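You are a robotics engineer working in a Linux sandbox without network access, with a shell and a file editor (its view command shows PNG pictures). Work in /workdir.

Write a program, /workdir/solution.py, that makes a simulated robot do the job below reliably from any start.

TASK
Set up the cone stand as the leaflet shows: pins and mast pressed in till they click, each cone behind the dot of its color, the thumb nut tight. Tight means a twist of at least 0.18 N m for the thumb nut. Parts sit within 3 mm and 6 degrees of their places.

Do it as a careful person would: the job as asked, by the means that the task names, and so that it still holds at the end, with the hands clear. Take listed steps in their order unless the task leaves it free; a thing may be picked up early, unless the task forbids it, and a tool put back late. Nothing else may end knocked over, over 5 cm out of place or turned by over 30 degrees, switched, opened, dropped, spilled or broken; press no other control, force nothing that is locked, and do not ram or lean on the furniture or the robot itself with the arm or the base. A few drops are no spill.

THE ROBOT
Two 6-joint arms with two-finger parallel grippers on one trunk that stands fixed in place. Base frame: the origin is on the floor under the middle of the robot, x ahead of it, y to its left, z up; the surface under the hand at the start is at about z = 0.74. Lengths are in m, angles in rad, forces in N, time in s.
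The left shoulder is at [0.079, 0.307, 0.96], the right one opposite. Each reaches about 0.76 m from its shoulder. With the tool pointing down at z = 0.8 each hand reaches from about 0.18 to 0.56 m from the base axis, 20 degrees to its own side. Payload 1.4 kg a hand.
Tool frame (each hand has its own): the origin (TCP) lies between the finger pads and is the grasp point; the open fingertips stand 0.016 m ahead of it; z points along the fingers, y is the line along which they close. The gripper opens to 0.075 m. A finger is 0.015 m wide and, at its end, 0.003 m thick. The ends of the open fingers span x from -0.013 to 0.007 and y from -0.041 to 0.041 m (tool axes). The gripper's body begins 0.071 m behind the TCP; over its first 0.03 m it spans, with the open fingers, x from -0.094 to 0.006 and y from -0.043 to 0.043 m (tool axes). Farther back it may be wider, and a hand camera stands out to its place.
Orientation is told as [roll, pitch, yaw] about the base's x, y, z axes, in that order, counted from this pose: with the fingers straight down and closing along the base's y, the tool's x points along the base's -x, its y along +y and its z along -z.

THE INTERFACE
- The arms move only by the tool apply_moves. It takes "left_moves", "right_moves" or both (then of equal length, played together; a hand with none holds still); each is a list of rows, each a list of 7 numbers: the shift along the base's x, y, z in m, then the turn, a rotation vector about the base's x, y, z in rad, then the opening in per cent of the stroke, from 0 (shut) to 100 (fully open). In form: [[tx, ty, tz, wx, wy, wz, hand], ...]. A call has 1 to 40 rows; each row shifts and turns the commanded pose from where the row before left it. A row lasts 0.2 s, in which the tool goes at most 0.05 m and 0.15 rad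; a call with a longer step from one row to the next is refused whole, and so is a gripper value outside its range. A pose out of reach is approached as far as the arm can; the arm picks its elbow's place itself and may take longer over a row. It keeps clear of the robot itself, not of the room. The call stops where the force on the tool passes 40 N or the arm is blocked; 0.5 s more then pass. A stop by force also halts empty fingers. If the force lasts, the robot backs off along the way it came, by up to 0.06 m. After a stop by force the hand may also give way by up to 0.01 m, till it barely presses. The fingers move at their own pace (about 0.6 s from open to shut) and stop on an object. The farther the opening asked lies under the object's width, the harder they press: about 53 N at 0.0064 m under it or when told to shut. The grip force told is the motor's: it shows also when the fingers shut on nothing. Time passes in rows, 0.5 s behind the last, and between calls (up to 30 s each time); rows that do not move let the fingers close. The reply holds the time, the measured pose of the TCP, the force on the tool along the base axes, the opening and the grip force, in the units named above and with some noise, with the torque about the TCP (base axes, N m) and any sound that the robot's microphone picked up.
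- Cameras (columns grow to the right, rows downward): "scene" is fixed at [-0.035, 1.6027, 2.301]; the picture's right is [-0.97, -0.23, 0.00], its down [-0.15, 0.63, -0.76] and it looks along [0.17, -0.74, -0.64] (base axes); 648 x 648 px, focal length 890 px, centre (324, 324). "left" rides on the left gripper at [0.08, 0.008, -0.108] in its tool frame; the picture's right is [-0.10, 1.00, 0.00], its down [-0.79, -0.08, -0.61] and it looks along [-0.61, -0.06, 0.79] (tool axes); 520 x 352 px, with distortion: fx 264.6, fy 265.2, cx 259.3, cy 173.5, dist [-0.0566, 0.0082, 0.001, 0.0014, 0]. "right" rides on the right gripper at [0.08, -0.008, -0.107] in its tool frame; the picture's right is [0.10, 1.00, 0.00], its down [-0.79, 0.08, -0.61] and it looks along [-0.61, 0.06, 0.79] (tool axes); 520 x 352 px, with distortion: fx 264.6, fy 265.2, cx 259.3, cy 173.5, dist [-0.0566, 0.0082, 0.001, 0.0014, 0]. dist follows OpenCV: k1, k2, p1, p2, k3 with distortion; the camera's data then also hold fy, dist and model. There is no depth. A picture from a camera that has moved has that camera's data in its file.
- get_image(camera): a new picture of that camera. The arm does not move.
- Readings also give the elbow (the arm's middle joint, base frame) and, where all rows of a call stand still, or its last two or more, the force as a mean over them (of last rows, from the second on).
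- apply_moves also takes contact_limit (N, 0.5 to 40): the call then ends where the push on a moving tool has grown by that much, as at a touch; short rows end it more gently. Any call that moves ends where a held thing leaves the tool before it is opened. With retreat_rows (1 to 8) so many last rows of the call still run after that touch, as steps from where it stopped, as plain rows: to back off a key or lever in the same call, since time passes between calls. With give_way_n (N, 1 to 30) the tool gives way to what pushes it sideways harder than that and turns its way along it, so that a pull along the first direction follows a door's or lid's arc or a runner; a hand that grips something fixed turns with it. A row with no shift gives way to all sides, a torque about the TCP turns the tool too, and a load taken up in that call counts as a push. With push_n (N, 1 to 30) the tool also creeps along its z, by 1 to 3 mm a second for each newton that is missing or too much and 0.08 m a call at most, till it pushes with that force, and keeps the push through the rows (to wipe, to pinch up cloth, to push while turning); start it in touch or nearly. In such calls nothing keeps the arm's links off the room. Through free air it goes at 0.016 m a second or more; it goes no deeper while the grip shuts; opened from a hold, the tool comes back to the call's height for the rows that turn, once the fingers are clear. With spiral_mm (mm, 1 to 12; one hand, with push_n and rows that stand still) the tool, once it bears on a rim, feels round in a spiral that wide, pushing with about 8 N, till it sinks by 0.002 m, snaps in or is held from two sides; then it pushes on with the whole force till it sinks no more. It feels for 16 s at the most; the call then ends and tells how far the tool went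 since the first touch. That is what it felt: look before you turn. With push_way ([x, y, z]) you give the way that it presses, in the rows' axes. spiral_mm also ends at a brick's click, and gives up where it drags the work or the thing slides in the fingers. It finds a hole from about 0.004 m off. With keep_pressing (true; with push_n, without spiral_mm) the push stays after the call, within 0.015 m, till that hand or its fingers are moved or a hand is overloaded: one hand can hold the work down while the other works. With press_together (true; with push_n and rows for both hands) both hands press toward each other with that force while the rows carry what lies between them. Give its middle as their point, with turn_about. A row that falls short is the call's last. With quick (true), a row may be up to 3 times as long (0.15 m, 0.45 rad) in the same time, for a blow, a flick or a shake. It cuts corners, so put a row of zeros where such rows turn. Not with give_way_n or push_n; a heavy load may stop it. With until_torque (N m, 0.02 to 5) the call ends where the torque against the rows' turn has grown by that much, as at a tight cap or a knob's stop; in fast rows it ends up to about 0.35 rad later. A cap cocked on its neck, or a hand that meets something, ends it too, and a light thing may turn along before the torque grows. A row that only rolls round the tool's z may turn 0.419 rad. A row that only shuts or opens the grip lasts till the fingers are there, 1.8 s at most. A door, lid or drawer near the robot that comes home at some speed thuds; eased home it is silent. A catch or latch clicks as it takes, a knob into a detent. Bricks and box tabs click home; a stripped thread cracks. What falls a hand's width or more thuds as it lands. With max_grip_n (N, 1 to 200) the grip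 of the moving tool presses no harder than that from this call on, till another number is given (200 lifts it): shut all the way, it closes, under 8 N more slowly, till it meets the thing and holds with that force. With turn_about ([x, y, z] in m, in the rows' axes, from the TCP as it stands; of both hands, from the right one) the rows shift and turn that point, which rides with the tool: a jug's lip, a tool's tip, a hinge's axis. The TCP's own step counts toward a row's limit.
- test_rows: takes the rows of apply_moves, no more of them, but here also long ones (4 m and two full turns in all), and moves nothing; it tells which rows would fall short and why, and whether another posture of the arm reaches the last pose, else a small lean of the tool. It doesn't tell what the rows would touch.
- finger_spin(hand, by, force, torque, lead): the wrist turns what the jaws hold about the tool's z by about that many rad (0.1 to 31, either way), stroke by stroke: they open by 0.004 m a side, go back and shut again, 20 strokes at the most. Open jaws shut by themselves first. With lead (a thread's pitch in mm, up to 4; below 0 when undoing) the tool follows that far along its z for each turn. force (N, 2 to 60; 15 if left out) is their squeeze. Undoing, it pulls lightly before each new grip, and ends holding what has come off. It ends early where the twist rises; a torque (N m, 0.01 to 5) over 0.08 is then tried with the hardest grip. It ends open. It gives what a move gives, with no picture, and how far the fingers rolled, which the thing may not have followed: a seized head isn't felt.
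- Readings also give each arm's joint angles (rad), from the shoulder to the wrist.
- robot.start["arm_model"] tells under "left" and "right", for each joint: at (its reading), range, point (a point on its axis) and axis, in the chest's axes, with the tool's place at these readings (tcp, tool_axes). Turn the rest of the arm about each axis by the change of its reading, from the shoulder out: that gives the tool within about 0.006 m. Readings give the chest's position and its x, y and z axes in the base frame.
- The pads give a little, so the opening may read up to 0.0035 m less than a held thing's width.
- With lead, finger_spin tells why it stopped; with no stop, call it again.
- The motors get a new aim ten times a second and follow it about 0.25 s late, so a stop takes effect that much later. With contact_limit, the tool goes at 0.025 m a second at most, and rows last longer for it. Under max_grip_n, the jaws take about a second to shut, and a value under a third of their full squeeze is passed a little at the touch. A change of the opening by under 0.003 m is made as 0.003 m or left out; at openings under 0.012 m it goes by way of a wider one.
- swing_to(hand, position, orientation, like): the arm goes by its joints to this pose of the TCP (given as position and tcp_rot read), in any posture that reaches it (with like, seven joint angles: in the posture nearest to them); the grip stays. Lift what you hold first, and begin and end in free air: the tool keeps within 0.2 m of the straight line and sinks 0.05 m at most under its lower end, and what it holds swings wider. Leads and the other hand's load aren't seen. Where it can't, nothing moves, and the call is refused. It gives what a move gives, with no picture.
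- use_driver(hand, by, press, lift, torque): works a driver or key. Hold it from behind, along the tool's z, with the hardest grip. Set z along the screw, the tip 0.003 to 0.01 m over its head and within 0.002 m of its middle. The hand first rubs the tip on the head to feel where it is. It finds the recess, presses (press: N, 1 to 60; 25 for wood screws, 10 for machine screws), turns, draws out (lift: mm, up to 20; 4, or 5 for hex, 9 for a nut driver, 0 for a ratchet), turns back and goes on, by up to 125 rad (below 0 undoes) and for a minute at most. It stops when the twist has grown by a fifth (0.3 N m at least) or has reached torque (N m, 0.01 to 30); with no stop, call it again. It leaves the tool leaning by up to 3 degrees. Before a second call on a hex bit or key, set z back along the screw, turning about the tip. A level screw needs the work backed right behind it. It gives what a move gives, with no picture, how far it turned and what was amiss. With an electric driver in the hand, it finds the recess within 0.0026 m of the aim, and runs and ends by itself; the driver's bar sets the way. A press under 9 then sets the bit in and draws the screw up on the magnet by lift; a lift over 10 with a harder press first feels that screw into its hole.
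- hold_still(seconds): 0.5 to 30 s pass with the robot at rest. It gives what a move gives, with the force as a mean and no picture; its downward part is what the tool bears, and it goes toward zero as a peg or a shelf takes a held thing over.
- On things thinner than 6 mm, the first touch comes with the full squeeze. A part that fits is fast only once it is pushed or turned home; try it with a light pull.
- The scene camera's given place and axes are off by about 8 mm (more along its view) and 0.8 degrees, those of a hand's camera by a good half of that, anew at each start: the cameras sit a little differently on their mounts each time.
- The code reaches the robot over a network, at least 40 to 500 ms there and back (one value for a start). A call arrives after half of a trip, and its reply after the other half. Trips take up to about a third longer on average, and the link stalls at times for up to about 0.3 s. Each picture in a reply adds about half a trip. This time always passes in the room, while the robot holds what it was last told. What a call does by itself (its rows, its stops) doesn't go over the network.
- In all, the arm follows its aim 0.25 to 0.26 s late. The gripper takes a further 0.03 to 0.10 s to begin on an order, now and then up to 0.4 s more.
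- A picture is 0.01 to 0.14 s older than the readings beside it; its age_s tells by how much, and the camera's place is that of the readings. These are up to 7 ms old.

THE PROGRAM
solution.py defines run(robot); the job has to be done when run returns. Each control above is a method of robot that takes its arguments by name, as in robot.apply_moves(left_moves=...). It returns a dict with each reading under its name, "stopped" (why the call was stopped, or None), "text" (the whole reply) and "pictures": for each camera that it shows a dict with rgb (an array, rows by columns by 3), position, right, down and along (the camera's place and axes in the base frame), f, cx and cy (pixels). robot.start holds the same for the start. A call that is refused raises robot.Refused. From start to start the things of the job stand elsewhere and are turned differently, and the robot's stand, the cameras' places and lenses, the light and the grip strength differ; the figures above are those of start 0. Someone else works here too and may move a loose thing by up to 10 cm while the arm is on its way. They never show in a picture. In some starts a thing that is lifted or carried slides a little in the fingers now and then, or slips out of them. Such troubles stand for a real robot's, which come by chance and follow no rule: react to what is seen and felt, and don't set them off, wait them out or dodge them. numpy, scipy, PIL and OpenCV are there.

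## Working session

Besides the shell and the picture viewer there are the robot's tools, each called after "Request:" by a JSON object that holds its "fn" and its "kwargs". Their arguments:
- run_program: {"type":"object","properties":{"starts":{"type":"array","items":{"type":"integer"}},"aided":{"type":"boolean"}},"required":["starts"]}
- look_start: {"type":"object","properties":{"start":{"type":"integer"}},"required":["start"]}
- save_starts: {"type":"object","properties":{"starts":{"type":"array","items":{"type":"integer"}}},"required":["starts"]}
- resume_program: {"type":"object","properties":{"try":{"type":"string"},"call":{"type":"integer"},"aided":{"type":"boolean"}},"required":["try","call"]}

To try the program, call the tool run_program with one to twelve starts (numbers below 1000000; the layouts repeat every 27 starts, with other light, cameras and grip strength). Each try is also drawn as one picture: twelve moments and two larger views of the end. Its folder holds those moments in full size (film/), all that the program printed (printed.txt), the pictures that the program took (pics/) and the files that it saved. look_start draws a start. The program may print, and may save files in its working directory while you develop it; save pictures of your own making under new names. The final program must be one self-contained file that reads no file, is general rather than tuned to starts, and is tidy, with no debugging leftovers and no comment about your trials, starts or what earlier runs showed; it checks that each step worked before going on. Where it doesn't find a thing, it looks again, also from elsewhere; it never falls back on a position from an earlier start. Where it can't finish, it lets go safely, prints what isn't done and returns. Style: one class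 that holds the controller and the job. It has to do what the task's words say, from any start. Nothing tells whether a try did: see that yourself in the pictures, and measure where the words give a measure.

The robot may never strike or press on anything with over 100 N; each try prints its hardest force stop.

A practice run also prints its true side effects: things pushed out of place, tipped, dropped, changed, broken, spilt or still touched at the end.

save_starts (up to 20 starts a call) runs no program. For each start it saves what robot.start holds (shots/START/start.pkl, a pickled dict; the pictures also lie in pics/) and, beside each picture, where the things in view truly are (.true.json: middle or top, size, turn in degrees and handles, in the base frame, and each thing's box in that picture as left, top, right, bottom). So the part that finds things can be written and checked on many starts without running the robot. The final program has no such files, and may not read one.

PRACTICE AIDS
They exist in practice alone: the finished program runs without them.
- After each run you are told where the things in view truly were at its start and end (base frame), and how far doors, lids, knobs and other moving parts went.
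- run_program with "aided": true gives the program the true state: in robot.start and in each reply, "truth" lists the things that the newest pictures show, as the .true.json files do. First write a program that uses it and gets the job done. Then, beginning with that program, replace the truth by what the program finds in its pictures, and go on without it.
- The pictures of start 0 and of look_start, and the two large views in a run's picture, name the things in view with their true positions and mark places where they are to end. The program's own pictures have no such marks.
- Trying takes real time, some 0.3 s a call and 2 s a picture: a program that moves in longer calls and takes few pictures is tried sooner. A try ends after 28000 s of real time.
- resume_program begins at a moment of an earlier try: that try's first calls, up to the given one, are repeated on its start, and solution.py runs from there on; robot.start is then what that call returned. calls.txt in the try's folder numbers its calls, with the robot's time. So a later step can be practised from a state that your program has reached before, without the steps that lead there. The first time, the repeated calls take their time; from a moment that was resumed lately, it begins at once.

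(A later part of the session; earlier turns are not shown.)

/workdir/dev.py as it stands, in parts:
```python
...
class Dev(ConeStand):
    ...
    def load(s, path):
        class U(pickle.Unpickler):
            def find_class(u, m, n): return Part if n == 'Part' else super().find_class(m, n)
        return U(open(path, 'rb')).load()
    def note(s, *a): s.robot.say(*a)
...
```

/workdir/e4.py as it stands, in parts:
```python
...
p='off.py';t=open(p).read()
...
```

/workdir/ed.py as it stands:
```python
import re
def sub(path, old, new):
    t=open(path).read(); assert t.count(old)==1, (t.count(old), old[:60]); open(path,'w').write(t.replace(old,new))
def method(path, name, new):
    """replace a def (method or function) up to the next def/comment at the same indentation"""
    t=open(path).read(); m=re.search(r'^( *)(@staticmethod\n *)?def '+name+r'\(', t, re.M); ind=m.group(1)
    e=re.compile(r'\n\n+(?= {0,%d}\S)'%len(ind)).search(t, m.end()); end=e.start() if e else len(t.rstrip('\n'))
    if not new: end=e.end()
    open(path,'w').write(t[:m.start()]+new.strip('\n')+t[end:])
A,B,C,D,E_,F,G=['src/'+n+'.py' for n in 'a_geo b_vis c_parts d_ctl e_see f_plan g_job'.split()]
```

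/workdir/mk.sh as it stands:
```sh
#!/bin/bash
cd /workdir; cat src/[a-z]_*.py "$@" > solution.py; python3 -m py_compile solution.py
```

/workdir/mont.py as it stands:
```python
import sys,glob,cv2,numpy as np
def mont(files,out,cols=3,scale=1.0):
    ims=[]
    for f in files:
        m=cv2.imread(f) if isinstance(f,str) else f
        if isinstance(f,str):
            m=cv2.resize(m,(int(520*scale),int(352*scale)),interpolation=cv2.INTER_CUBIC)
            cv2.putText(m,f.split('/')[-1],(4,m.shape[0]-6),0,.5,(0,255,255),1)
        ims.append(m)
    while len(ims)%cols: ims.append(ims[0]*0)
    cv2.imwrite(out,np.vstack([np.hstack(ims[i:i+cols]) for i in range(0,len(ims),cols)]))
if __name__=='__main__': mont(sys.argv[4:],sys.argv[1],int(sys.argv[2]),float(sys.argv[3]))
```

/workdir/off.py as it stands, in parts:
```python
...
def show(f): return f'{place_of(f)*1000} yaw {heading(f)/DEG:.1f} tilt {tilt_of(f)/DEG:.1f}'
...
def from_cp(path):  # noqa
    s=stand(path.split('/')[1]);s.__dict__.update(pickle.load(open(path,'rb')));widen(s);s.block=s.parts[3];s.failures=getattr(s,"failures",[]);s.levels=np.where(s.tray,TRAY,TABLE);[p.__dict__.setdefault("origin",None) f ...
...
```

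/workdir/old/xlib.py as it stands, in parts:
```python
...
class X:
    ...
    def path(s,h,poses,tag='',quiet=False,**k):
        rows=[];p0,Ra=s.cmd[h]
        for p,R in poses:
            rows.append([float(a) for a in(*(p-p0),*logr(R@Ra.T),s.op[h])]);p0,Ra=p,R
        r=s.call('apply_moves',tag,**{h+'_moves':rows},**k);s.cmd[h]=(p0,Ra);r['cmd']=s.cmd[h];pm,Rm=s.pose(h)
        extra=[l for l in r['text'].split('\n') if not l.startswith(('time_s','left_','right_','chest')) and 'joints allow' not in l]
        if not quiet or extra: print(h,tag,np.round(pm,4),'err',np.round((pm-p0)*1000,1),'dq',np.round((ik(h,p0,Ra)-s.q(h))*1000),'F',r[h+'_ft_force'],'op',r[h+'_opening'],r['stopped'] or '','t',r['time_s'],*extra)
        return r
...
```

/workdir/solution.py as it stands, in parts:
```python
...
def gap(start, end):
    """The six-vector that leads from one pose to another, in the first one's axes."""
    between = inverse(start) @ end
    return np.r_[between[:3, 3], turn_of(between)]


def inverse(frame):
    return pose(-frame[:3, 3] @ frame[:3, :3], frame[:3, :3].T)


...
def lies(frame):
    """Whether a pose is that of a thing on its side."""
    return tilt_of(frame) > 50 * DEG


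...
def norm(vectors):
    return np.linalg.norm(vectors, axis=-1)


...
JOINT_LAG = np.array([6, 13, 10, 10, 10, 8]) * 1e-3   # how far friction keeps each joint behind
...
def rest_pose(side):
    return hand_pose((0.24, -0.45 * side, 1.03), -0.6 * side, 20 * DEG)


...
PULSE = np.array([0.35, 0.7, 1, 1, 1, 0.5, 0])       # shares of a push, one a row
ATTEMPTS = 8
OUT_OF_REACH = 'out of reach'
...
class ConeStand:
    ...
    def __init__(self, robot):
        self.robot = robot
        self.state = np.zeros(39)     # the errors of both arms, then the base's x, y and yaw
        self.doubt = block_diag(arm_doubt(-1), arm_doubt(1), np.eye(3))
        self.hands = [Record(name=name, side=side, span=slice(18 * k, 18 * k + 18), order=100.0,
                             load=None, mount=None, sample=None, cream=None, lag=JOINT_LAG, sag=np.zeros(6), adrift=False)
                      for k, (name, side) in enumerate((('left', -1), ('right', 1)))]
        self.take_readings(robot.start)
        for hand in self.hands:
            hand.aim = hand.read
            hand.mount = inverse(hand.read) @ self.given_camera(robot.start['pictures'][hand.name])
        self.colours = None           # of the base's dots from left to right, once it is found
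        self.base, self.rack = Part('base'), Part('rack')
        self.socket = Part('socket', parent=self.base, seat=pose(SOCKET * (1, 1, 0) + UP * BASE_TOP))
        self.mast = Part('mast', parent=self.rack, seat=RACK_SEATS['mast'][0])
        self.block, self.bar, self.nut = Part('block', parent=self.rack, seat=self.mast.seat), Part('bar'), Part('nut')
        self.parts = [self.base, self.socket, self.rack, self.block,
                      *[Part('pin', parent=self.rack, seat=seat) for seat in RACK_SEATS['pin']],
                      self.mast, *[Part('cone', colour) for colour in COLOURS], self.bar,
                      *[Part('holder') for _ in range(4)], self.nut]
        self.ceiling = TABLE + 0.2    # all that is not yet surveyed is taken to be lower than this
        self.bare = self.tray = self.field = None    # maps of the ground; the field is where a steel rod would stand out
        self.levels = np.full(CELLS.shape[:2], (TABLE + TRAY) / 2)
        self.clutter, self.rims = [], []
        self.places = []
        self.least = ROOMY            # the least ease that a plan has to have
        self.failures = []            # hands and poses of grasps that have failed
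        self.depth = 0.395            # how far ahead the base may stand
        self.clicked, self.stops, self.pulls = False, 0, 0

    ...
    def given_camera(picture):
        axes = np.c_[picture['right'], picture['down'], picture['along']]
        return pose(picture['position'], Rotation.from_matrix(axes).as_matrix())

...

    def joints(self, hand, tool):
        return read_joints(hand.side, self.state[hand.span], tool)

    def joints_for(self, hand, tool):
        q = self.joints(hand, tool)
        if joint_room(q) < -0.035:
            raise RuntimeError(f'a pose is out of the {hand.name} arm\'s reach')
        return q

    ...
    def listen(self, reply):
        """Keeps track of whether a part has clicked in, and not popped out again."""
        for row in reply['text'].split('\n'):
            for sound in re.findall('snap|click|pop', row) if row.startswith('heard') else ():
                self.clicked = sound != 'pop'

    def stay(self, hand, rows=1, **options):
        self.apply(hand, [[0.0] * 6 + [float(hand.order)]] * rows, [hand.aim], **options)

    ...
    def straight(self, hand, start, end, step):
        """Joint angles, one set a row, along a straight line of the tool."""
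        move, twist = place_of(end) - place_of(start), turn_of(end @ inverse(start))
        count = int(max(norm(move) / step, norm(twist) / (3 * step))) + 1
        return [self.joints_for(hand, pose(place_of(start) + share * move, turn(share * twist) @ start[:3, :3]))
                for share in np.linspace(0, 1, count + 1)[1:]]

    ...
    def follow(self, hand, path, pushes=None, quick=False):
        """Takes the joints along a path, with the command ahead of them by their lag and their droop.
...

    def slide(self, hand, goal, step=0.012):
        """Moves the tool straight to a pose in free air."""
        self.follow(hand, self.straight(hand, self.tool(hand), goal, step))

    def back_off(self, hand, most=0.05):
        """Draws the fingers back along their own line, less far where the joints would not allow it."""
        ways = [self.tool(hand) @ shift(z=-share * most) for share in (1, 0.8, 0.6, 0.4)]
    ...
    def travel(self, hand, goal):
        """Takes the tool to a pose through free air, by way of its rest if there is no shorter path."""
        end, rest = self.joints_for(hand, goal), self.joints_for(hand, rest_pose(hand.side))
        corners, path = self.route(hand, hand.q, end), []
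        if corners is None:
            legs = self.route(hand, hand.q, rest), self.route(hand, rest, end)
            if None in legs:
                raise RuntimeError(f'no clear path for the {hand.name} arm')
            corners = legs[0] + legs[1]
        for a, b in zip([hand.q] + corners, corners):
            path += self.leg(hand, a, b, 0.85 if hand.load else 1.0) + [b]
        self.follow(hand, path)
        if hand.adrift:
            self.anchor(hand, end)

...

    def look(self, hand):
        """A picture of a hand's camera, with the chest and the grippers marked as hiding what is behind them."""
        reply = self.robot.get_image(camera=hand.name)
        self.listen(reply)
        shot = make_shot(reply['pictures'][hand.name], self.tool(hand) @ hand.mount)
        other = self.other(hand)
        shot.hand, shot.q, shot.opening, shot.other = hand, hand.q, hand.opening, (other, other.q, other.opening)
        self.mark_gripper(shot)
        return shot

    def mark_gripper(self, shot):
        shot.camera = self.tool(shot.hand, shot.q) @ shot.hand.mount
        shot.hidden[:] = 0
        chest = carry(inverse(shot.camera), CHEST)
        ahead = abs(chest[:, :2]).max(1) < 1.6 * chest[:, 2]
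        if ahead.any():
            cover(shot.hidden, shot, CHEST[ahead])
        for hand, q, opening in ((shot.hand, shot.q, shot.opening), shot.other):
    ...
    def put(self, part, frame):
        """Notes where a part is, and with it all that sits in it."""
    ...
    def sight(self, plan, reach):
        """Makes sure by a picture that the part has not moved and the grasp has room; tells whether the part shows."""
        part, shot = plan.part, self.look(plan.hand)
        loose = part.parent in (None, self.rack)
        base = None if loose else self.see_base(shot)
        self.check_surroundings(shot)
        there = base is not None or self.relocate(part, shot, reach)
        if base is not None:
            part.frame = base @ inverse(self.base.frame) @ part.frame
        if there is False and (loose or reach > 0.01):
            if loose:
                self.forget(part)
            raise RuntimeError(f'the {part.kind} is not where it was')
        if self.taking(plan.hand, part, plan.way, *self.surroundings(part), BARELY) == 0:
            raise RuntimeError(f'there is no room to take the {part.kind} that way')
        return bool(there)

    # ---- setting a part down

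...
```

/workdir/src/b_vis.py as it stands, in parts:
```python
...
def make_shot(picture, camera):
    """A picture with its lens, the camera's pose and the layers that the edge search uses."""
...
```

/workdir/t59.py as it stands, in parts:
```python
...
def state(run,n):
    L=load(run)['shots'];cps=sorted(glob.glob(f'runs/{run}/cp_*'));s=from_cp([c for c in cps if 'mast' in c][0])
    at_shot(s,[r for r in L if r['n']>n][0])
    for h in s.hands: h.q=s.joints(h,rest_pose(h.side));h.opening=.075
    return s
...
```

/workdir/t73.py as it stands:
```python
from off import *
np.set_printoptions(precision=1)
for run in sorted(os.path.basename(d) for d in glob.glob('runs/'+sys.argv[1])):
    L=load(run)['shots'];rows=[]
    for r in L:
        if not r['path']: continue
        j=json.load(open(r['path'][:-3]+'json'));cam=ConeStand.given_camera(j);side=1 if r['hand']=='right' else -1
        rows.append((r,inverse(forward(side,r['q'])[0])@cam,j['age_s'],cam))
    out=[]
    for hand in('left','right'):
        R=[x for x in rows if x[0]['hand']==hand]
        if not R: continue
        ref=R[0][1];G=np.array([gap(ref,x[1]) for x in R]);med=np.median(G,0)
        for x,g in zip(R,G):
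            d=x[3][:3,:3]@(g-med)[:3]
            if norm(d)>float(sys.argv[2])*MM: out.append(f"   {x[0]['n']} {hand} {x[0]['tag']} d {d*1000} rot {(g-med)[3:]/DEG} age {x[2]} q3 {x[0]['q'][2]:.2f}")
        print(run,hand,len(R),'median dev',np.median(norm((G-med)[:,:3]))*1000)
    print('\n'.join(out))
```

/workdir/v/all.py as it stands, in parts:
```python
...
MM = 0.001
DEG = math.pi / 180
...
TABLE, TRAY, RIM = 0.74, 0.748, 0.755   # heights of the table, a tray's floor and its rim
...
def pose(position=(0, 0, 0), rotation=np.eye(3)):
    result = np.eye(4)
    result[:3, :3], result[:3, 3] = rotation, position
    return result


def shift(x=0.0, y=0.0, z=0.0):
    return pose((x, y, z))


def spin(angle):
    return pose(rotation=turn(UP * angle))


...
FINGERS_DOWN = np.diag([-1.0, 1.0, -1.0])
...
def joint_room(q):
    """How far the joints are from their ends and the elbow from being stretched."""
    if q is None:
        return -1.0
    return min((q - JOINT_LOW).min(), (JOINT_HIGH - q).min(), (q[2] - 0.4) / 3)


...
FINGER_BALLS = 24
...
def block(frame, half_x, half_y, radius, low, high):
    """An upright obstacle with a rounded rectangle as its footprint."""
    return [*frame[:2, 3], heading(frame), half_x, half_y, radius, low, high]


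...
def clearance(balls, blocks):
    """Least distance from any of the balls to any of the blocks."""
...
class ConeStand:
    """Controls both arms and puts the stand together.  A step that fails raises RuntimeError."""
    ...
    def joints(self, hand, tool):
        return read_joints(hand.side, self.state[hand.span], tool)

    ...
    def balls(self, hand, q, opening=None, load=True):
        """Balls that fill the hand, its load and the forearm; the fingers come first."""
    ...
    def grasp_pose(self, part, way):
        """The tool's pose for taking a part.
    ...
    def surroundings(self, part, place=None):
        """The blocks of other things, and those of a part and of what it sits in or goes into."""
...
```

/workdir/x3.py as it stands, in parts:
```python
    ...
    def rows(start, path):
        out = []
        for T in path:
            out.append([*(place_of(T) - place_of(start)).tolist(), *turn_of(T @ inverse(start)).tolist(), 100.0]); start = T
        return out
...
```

```bash
cd /workdir && cat > t79.py <<'EOF'
from off import *
s=from_cp(sys.argv[1]); x,y=map(float,sys.argv[2:4])
part=max((p for p in s.parts if p.kind=='holder' and not p.done),key=lambda p:p.frame[0,3] if p.frame is not None else 9)
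part.frame=shift(x*MM,y*MM,TABLE)@spin(-90*DEG)
print('rack',show(s.rack.frame),'block',show(s.block.frame),'mast',show(s.mast.frame))
hand=s.hands[0]; others,own=s.surroundings(part); rows=[]
for az,lean,roll,past in itertools.product(range(0,181,15),(41,46,50,54,58),(0,-9,9,-17,17),(0,-5,-9)):
    way=Record(azimuth=az*DEG,lean=lean*DEG,follow=1,roll=roll*DEG,past=past*MM)
    tool=s.grasp_pose(part,way); tools=[tool,shift(z=.025)@tool,tool@shift(z=-.045),tool@shift(z=-.09)]
    Q=[s.joints(hand,t) for t in tools]
    if any(q is None for q in Q): continue
    jr=min(joint_room(q) for q in Q)/.2
    B=[s.balls(hand,q,part.wide,False) for q in Q]
    co=min(clearance(b,others) for b in B)/.015; cw=min(clearance(b[FINGER_BALLS:],own) for b in B)/.015
    raised=tool[2,3]-TABLE-.027
    rows.append((min(jr,co,cw)*(1-abs(roll)/30),az,lean,roll,past,jr,co,cw,raised*1000,Q[0][2]))
for r in sorted(rows,reverse=True)[:22]: print('%.2f az %d lean %d roll %d past %d  joints %.2f others %.2f own %.2f raised %.1f q3 %.2f'%r)
EOF
python3 t79.py runs/042_start339/cp_09_holder.pkl 743 249; python3 t79.py runs/042_start312/cp_10_holder.pkl 743 249 | head -8; grep -h "GRASP holder" runs/042_start343/log.txt runs/042_start316/log.txt | cut -c1-150
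```

```text
rack [534.1 232.6 746.4] yaw -0.3 tilt 0.5 block [614.3 262.1 747.1] yaw -0.3 tilt 0.5 mast [444.3 -79.3 764.4] yaw 1.1 tilt 0.0
0.22 az 105 lean 50 roll -17 past -9  joints 0.51 others 0.81 own 0.80 raised 0.0 q3 0.70
0.19 az 60 lean 50 roll 17 past -9  joints 0.43 others 1.59 own 0.80 raised 0.0 q3 0.66
0.17 az 105 lean 50 roll -17 past -5  joints 0.39 others 0.74 own 0.80 raised 0.0 q3 0.64
0.17 az 105 lean 50 roll -9 past -9  joints 0.24 others 0.89 own 0.82 raised 0.0 q3 0.55
0.14 az 105 lean 54 roll 0 past -5  joints 0.18 others 0.79 own 0.14 raised 0.0 q3 0.51
0.14 az 105 lean 54 roll 0 past -9  joints 0.33 others 0.70 own 0.14 raised 0.0 q3 0.60
0.14 az 60 lean 50 roll 17 past -5  joints 0.31 others 1.45 own 0.80 raised 0.0 q3 0.59
0.10 az 60 lean 54 roll 9 past -5  joints 0.30 others 1.38 own 0.14 raised 0.0 q3 0.58
0.10 az 105 lean 54 roll -9 past 0  joints 0.35 others 0.83 own 0.14 raised 0.0 q3 0.61
0.10 az 60 lean 54 roll 9 past -9  joints 0.42 others 1.22 own 0.14 raised 0.0 q3 0.65
0.10 az 105 lean 54 roll -9 past -5  joints 0.49 others 0.74 own 0.14 raised 0.0 q3 0.70
0.10 az 105 lean 54 roll -9 past -9  joints 0.59 others 0.66 own 0.14 raised 0.0 q3 0.75
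0.10 az 105 lean 50 roll -17 past 0  joints 0.22 others 0.65 own 0.80 raised 0.0 q3 0.53
0.08 az 60 lean 54 roll 9 past 0  joints 0.11 others 1.46 own 0.14 raised 0.0 q3 0.47
0.06 az 60 lean 54 roll 17 past 0  joints 0.48 others 1.32 own 0.14 raised 0.0 q3 0.69
0.06 az 105 lean 54 roll -17 past 0  joints 0.56 others 0.80 own 0.14 raised 0.0 q3 0.74
0.06 az 105 lean 54 roll -17 past -5  joints 0.68 others 0.67 own 0.14 raised 0.0 q3 0.81
0.06 az 60 lean 54 roll 17 past -5  joints 0.60 others 1.26 own 0.14 raised 0.0 q3 0.76
0.06 az 105 lean 54 roll -17 past -9  joints 0.76 others 0.60 own 0.14 raised 0.0 q3 0.86
0.06 az 60 lean 54 roll 17 past -9  joints 0.68 others 1.11 own 0.14 raised 0.0 q3 0.81
0.05 az 60 lean 50 roll 17 past 0  joints 0.12 others 1.29 own 0.80 raised 0.0 q3 0.47
0.03 az 105 lean 50 roll -9 past -5  joints 0.05 others 0.81 own 0.82 raised 0.0 q3 0.44
rack [534.6 233.3 746.5] yaw -0.2 tilt 0.7 block [614.7 263.1 747.5] yaw -0.2 tilt 0.7 mast [447. -78. 766.] yaw 0.8 tilt 0.0
0.21 az 105 lean 50 roll -17 past -9  joints 0.50 others 0.88 own 0.80 raised 0.0 q3 0.70
0.18 az 60 lean 50 roll 17 past -9  joints 0.42 others 1.52 own 0.80 raised 0.0 q3 0.65
0.16 az 105 lean 50 roll -17 past -5  joints 0.38 others 0.80 own 0.80 raised 0.0 q3 0.63
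0.15 az 105 lean 50 roll -9 past -9  joints 0.22 others 0.95 own 0.82 raised 0.0 q3 0.54
0.14 az 105 lean 54 roll 0 past -9  joints 0.31 others 0.68 own 0.14 raised 0.0 q3 0.59
0.14 az 105 lean 54 roll 0 past -5  joints 0.16 others 0.76 own 0.14 raised 0.0 q3 0.49
0.13 az 60 lean 50 roll 17 past -5  joints 0.30 others 1.39 own 0.80 raised 0.0 q3 0.58
[67 t118] GRASP holder  left az 30 lean 28 follow 1 roll 0 past 0 ease 0.80 [ 378.  -164.1  741.7] yaw -89.6 tilt 0.3
[89 t148] GRASP holder  left az 45 lean 12 follow 1 roll 0 past 0 ease 0.99 [365.4  -4.1 741.1] yaw -90.3 tilt 0.8
[380 t628] GRASP holder  left az 75 lean 20 follow 1 roll 0 past 0 ease 0.89 [448.7 164.  745.5] yaw -89.9 tilt 0.6
[415 t685] GRASP holder  left az 30 lean 12 follow 1 roll 0 past 0 ease 0.97 [399.9 416.4 736.1] yaw -0.3 tilt 1.0
[447 t738] GRASP holder  left az 0 lean 12 follow 1 roll 0 past 0 ease 0.98 [425.4 263.  744.6] yaw 1.9 tilt 1.4
[481 t788] GRASP holder  left az 75 lean 50 follow 1 roll 0 past 0 ease 0.37 [692.1  35.9 740.1] yaw -88.6 tilt 3.8
[503 t832] GRASP holder  left az 90 lean 50 follow 1 roll -9 past 0 ease 0.22 [700.3  43.4 739.5] yaw -89.7 tilt 1.1
[525 t879] GRASP holder  left az 45 lean 46 follow 1 roll 17 past 0 ease 0.13 [700.   43.8 739.9] yaw -89.8 tilt 0.7
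[547 t926] GRASP holder  left az 60 lean 50 follow 1 roll 0 past 0 ease 0.17 [702.5  43.7 739.9] yaw -90.0 tilt 0.3
[559 t959] GRASP holder  left az 105 lean 46 follow 1 roll -17 past 0 ease 0.11 [699.1  40.  733.5] yaw -90.0 tilt 1.9
[580 t999] GRASP holder  left az 75 lean 50 follow 1 roll -17 past 0 ease 0.12 [701.7  43.8 740.2] yaw -89.8 tilt 1.0
[67 t117] GRASP holder  left az 45 lean 12 follow 1 roll 0 past 0 ease 1.00 [365.2  -3.9 740.9] yaw -89.4 tilt 0.6
[87 t144] GRASP holder  right az 120 lean 12 follow 1 roll 0 past 0 ease 0.95 [ 377.7 -164.1  741.8] yaw -89.9 tilt 0.7
[330 t534] GRASP holder  left az 75 lean 12 follow 1 roll 0 past 0 ease 0.97 [449.6 163.4 745.5] yaw -90.0 tilt 0.4
[365 t582] GRASP holder  left az 0 lean 12 follow 1 roll 0 past 0 ease 0.98 [423.3 262.3 745.2] yaw -1.0 tilt 1.4
[397 t630] GRASP holder  right az 300 lean 12 follow 1 roll 0 past 0 ease 0.95 [ 448.5 -362.1  748. ] yaw -0.1 tilt 1.4
[433 t688] GRASP holder  left az 75 lean 46 follow 1 roll 0 past 0 ease 0.37 [686.2  53.5 740.2] yaw -89.4 tilt 1.8
[446 t714] GRASP holder  left az 90 lean 46 follow 1 roll -17 past 0 ease 0.14 [700.5  42.6 734.2] yaw -87.6 tilt 1.2
[467 t754] GRASP holder  left az 45 lean 46 follow 1 roll 17 past 0 ease 0.13 [699.1  42.1 739.5] yaw -90.1 tilt 1.3
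[489 t802] GRASP holder  left az 105 lean 50 follow 1 roll -17 past 0 ease 0.15 [700.7  42.5 739.9] yaw -89.8 tilt 1.5
[511 t844] GRASP holder  left az 345 lean 35 follow 1 roll 0 past 0 ease 0.66 [428.3 174.6 749.2] yaw 0.5 tilt 0.6
```

```bash
cd /workdir && rm -rf old/src_042 && cp -r src old/src_042 && cat > e36.py <<'EOF'
from ed import *
sub(D,"ATTEMPTS = 8","ATTEMPTS = 12")
sub(D,"""                             load=None, mount=None, sample=None, cream=None, lag=JOINT_LAG, sag=np.zeros(6), adrift=False)""",
"""                             load=None, sample=None, cream=None, lag=JOINT_LAG, sag=np.zeros(6), rise=0.0, adrift=False)""")
sub(D,"""            hand.mount = inverse(hand.read) @ self.given_camera(robot.start['pictures'][hand.name])
""","""            hand.mount = hand.given_mount = inverse(hand.read) @ self.given_camera(robot.start['pictures'][hand.name])
""")
sub(D,"""    def joints(self, hand, tool):
""","""    def reckon_higher(self, hand, rise):
        \"\"\"Takes an arm to be so much higher than its calibration says, till it next travels.\"\"\"
        self.state[hand.span][-1] += rise - hand.rise
        hand.rise = rise

    def joints(self, hand, tool):
""")
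method(D,'slide','''
    def slide(self, hand, goal, step=0.012):
        """Moves the tool straight to a pose in free air; more slowly where the arm is nearly stretched."""
        bend = min(hand.q[2], self.joints_for(hand, goal)[2])
        self.follow(hand, self.straight(hand, self.tool(hand), goal, step * np.clip(bend - 0.2, 0.3, 1.0)))
''')
sub(D,"""        end, rest = self.joints_for(hand, goal), self.joints_for(hand, rest_pose(hand.side))
""","""        self.reckon_higher(hand, 0.0)
        end, rest = self.joints_for(hand, goal), self.joints_for(hand, rest_pose(hand.side))
""")
method(D,'look','''
    def look(self, hand):
        """A picture of a hand's camera at rest, with the chest and the grippers marked as hiding what is behind them."""
        for attempt in range(3):
            if attempt:
                self.stay(hand, 2)
            reply = self.robot.get_image(camera=hand.name)
            self.listen(reply)
            picture = reply['pictures'][hand.name]
            if norm(gap(hand.read @ hand.given_mount, self.given_camera(picture))[:3]) < 1.3 * MM:
                break
            self.note('   moving', hand.name, gap(hand.read @ hand.given_mount, self.given_camera(picture))[:3] * 1000)
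        shot, other = make_shot(picture, self.tool(hand) @ hand.mount), self.other(hand)
        shot.hand, shot.q, shot.opening, shot.other = hand, hand.q, hand.opening, (other, other.q, other.opening)
        self.mark_gripper(shot)
        return shot
''')
sub(G,"""            raise RuntimeError(f'the {part.kind} is not where it was')
""","""            raise RuntimeError(f'the {part.kind} is not where it was')
        sunk = TABLE - part.frame[2, 3]
        if there and sunk > 0 and not lies(part.frame):    # far out, the calibration has the arm too low
            self.reckon_higher(plan.hand, plan.hand.rise + sunk)
            self.put(part, shift(z=sunk) @ part.frame)
""")
EOF
python3 e36.py && ./mk.sh dev.py && python3 -c "import ast;ast.parse(open('solution.py').read())" && python3 t73.py '042_start273' 0.7 | head -40; grep -n "def make_shot" -A16 src/b_vis.py
```

```text
042_start273 left 127 median dev 0.4227253502112919
042_start273 right 120 median dev 0.44239949653244526
   61 left calibrate survey d [ 0.9 -0.2  0.2] rot [-0.2  0.   0. ] age 0.018 q3 0.60
   65 left calibrate survey d [0.8 0.  0.1] rot [-0.1  0.1 -0. ] age 0.014 q3 1.82
   118 left measure pin d [-0.3  0.3  0.8] rot [ 0.   0.1 -0. ] age 0.027 q3 2.12
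   197 left measure pin d [0.7 0.2 0.3] rot [-0.1  0.1  0.1] age 0.019 q3 1.24
   208 left measure pin d [ 0.6  0.4 -0. ] rot [-0.  0. -0.] age 0.023 q3 1.24
   226 left sight holder d [-0.6 -0.4  0.1] rot [0.  0.1 0.2] age 0.037 q3 2.40
   274 left measure holder d [-0.   0.1 -0.8] rot [0.1 0.  0. ] age 0.034 q3 0.94
   296 left sight holder d [-0.9 -0.5 -1.2] rot [ 0.7 -0.3 -0.4] age 0.026 q3 1.83
   466 left measure cone d [-0.1 -0.  -0.9] rot [0.1 0.1 0.1] age 0.038 q3 1.90
   538 left sight bar d [ 0.4 -0.5  0.6] rot [0.  0.1 0. ] age 0.043 q3 1.04
   540 left sight bar d [-0.4 -0.4 -0.7] rot [ 0. -0. -0.] age 0.042 q3 0.93
   544 left measure bar d [-0.4 -0.3 -0.6] rot [-0.1  0.   0. ] age 0.019 q3 0.95
   547 left measure bar d [ 0.7 -0.8  0.3] rot [-0.1 -0.1  0. ] age 0.014 q3 1.28
   549 left measure bar d [ 1.2 -1.2 -0.2] rot [-0.2  0.1  0.3] age 0.036 q3 1.36
   555 left confirm bar d [ 0.4 -0.6 -0.3] rot [-0.1 -0.1 -0. ] age 0.022 q3 1.29
   614 left measure bar d [ 0.6 -0.3  0.4] rot [-0.1 -0.   0.1] age 0.016 q3 0.96
   639 left sight nut d [ 0.5 -0.5  0.4] rot [-0.2 -0.1  0. ] age 0.044 q3 2.16
   30 right high_view survey d [-0.6 -0.4 -0.3] rot [ 0.1 -0.1 -0. ] age 0.014 q3 1.44
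   42 right high_view survey d [-0.8  0.3 -0.1] rot [0.  0.1 0. ] age 0.027 q3 1.78
   48 right high_view survey d [-0.5 -0.4 -0.5] rot [ 0.1  0.1 -0.1] age 0.022 q3 1.51
   50 right high_view survey d [-0.7 -0.2 -0.2] rot [-0.1 -0.1 -0. ] age 0.042 q3 1.80
   52 right high_view survey d [-1.   0.  -0.1] rot [ 0.  -0.  -0.1] age 0.037 q3 1.75
   58 right calibrate survey d [-0.8 -0.6 -0.2] rot [0.2 0.  0. ] age 0.033 q3 2.35
   186 right sight pin d [0.  0.2 0.8] rot [-0.1 -0.1  0. ] age 0.039 q3 1.30
   188 right sight pin d [-0.5  0.2 -0.6] rot [0.1 0.1 0. ] age 0.032 q3 1.19
   198 right measure pin d [-0.5 -0.6 -0.1] rot [ 0.1 -0.1 -0. ] age 0.047 q3 2.29
   202 right measure pin d [-0.4 -0.7 -0.2] rot [ 0.  -0.1 -0.1] age 0.037 q3 2.29
   359 right sight cone d [-0.6 -0.5 -0.2] rot [ 0.  -0.  -0.1] age 0.022 q3 1.59
   361 right sight cone d [-1.  -0.7 -0.5] rot [ 0.1 -0.1  0. ] age 0.041 q3 1.63
   393 right sight cone d [-0.8 -0.1 -0.3] rot [ 0.1  0.  -0. ] age 0.045 q3 2.16
   395 right sight cone d [-0.8 -0.2 -0.4] rot [ 0.1 -0.1  0.2] age 0.038 q3 2.19
   400 right measure cone d [-0.8 -0.2 -0.2] rot [-0.  -0.1  0. ] age 0.029 q3 2.14
   404 right measure cone d [-0.4  0.2 -0.6] rot [0.  0.1 0.1] age 0.017 q3 1.30
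   424 right sight cone d [-0.4 -0.5  0.3] rot [-0.2 -0.1 -0. ] age 0.019 q3 2.05
   426 right sight cone d [-0.9  0.2 -0.2] rot [ 0.1 -0.  -0.1] age 0.038 q3 2.09
   439 right measure cone d [-0.2 -0.2 -0.7] rot [0.1 0.  0.2] age 0.042 q3 1.64
   446 right measure cone d [-0.2  0.8  0.1] rot [-0.1  0.  -0. ] age 0.019 q3 1.81
   516 right measure mast d [-0.1  0.8  0.3] rot [-0.  0. -0.] age 0.035 q3 1.36
4:def make_shot(picture, camera):
5-    """A picture with its lens, the camera's pose and the layers that the edge search uses."""
6-    rgb = np.ascontiguousarray(picture['rgb'])
7-    smooth = cv2.GaussianBlur(rgb.astype(np.float32), (0, 0), 0.8)
8-    logs = cv2.GaussianBlur(np.log(smooth + 15), (0, 0), 1.0)
9-    return Record(rgb=rgb, smooth=smooth, camera=camera, hidden=np.zeros(rgb.shape[:2], np.uint8),
10-                  slope_u=cv2.Sobel(logs, -1, 1, 0) / 8, slope_v=cv2.Sobel(logs, -1, 0, 1) / 8,
11-                  focal=np.array([picture['f'], picture.get('fy', picture['f'])]),
12-                  centre=np.array([picture['cx'], picture['cy']]),
13-                  lens=np.array(picture.get('dist', np.zeros(5)), float))
14-
15-
16-def project(shot, points):
17-    """Pixels of points; those far outside the view all land outside the picture."""
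18-    local = carry(inverse(shot.camera), points)
19-    flat = np.clip(local[..., :2] / np.maximum(local[..., 2:], 1e-3), -1.6, 1.6)
20-    x, y = flat[..., 0], flat[..., 1]
```

```bash
cd /workdir && cat > t80.py <<'EOF'
from off import *
devs=[]
for run in sorted(os.path.basename(d) for d in glob.glob('runs/'+sys.argv[1])):
    L=load(run); calls={n:r for n,name,r in L['calls'] if 'left_position' in r}
    for hand in ('left','right'):
        M=[]
        for r in L['shots']:
            if not r['path'] or r['hand']!=hand: continue
            c=calls[max(n for n in calls if n<=r['n'])]
            read=pose(c[hand+'_position'],Rotation.from_euler('xyz',c[hand+'_tcp_rot']).as_matrix()@FINGERS_DOWN)
            M.append(inverse(read)@ConeStand.given_camera(json.load(open(r['path'][:-3]+'json'))))
        try:
            j=json.load(open(f'runs/{run}/pics/000_{hand}.json'))
        except Exception: pass
        G=np.array([gap(M[0],m)[:3] for m in M]); devs+=list(norm(G-np.median(G,0))*1000)
    print(run,[k for k,name,r in L['calls'] if name=='get_image'][:1],[list(r) for k,name,r in L['calls'] if name=='get_image'][:1])
devs=np.array(devs);print(len(devs),np.percentile(devs,[50,90,97,99]),(devs>1.3).mean(),(devs>1).mean())
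EOF
python3 t80.py '042_*' | tail -3
```

```text
042_start339 [5] [[]]
042_start343 [5] [[]]
3088 [0.4 0.8 1.1 1.5] 0.017487046632124352 0.04598445595854922
```

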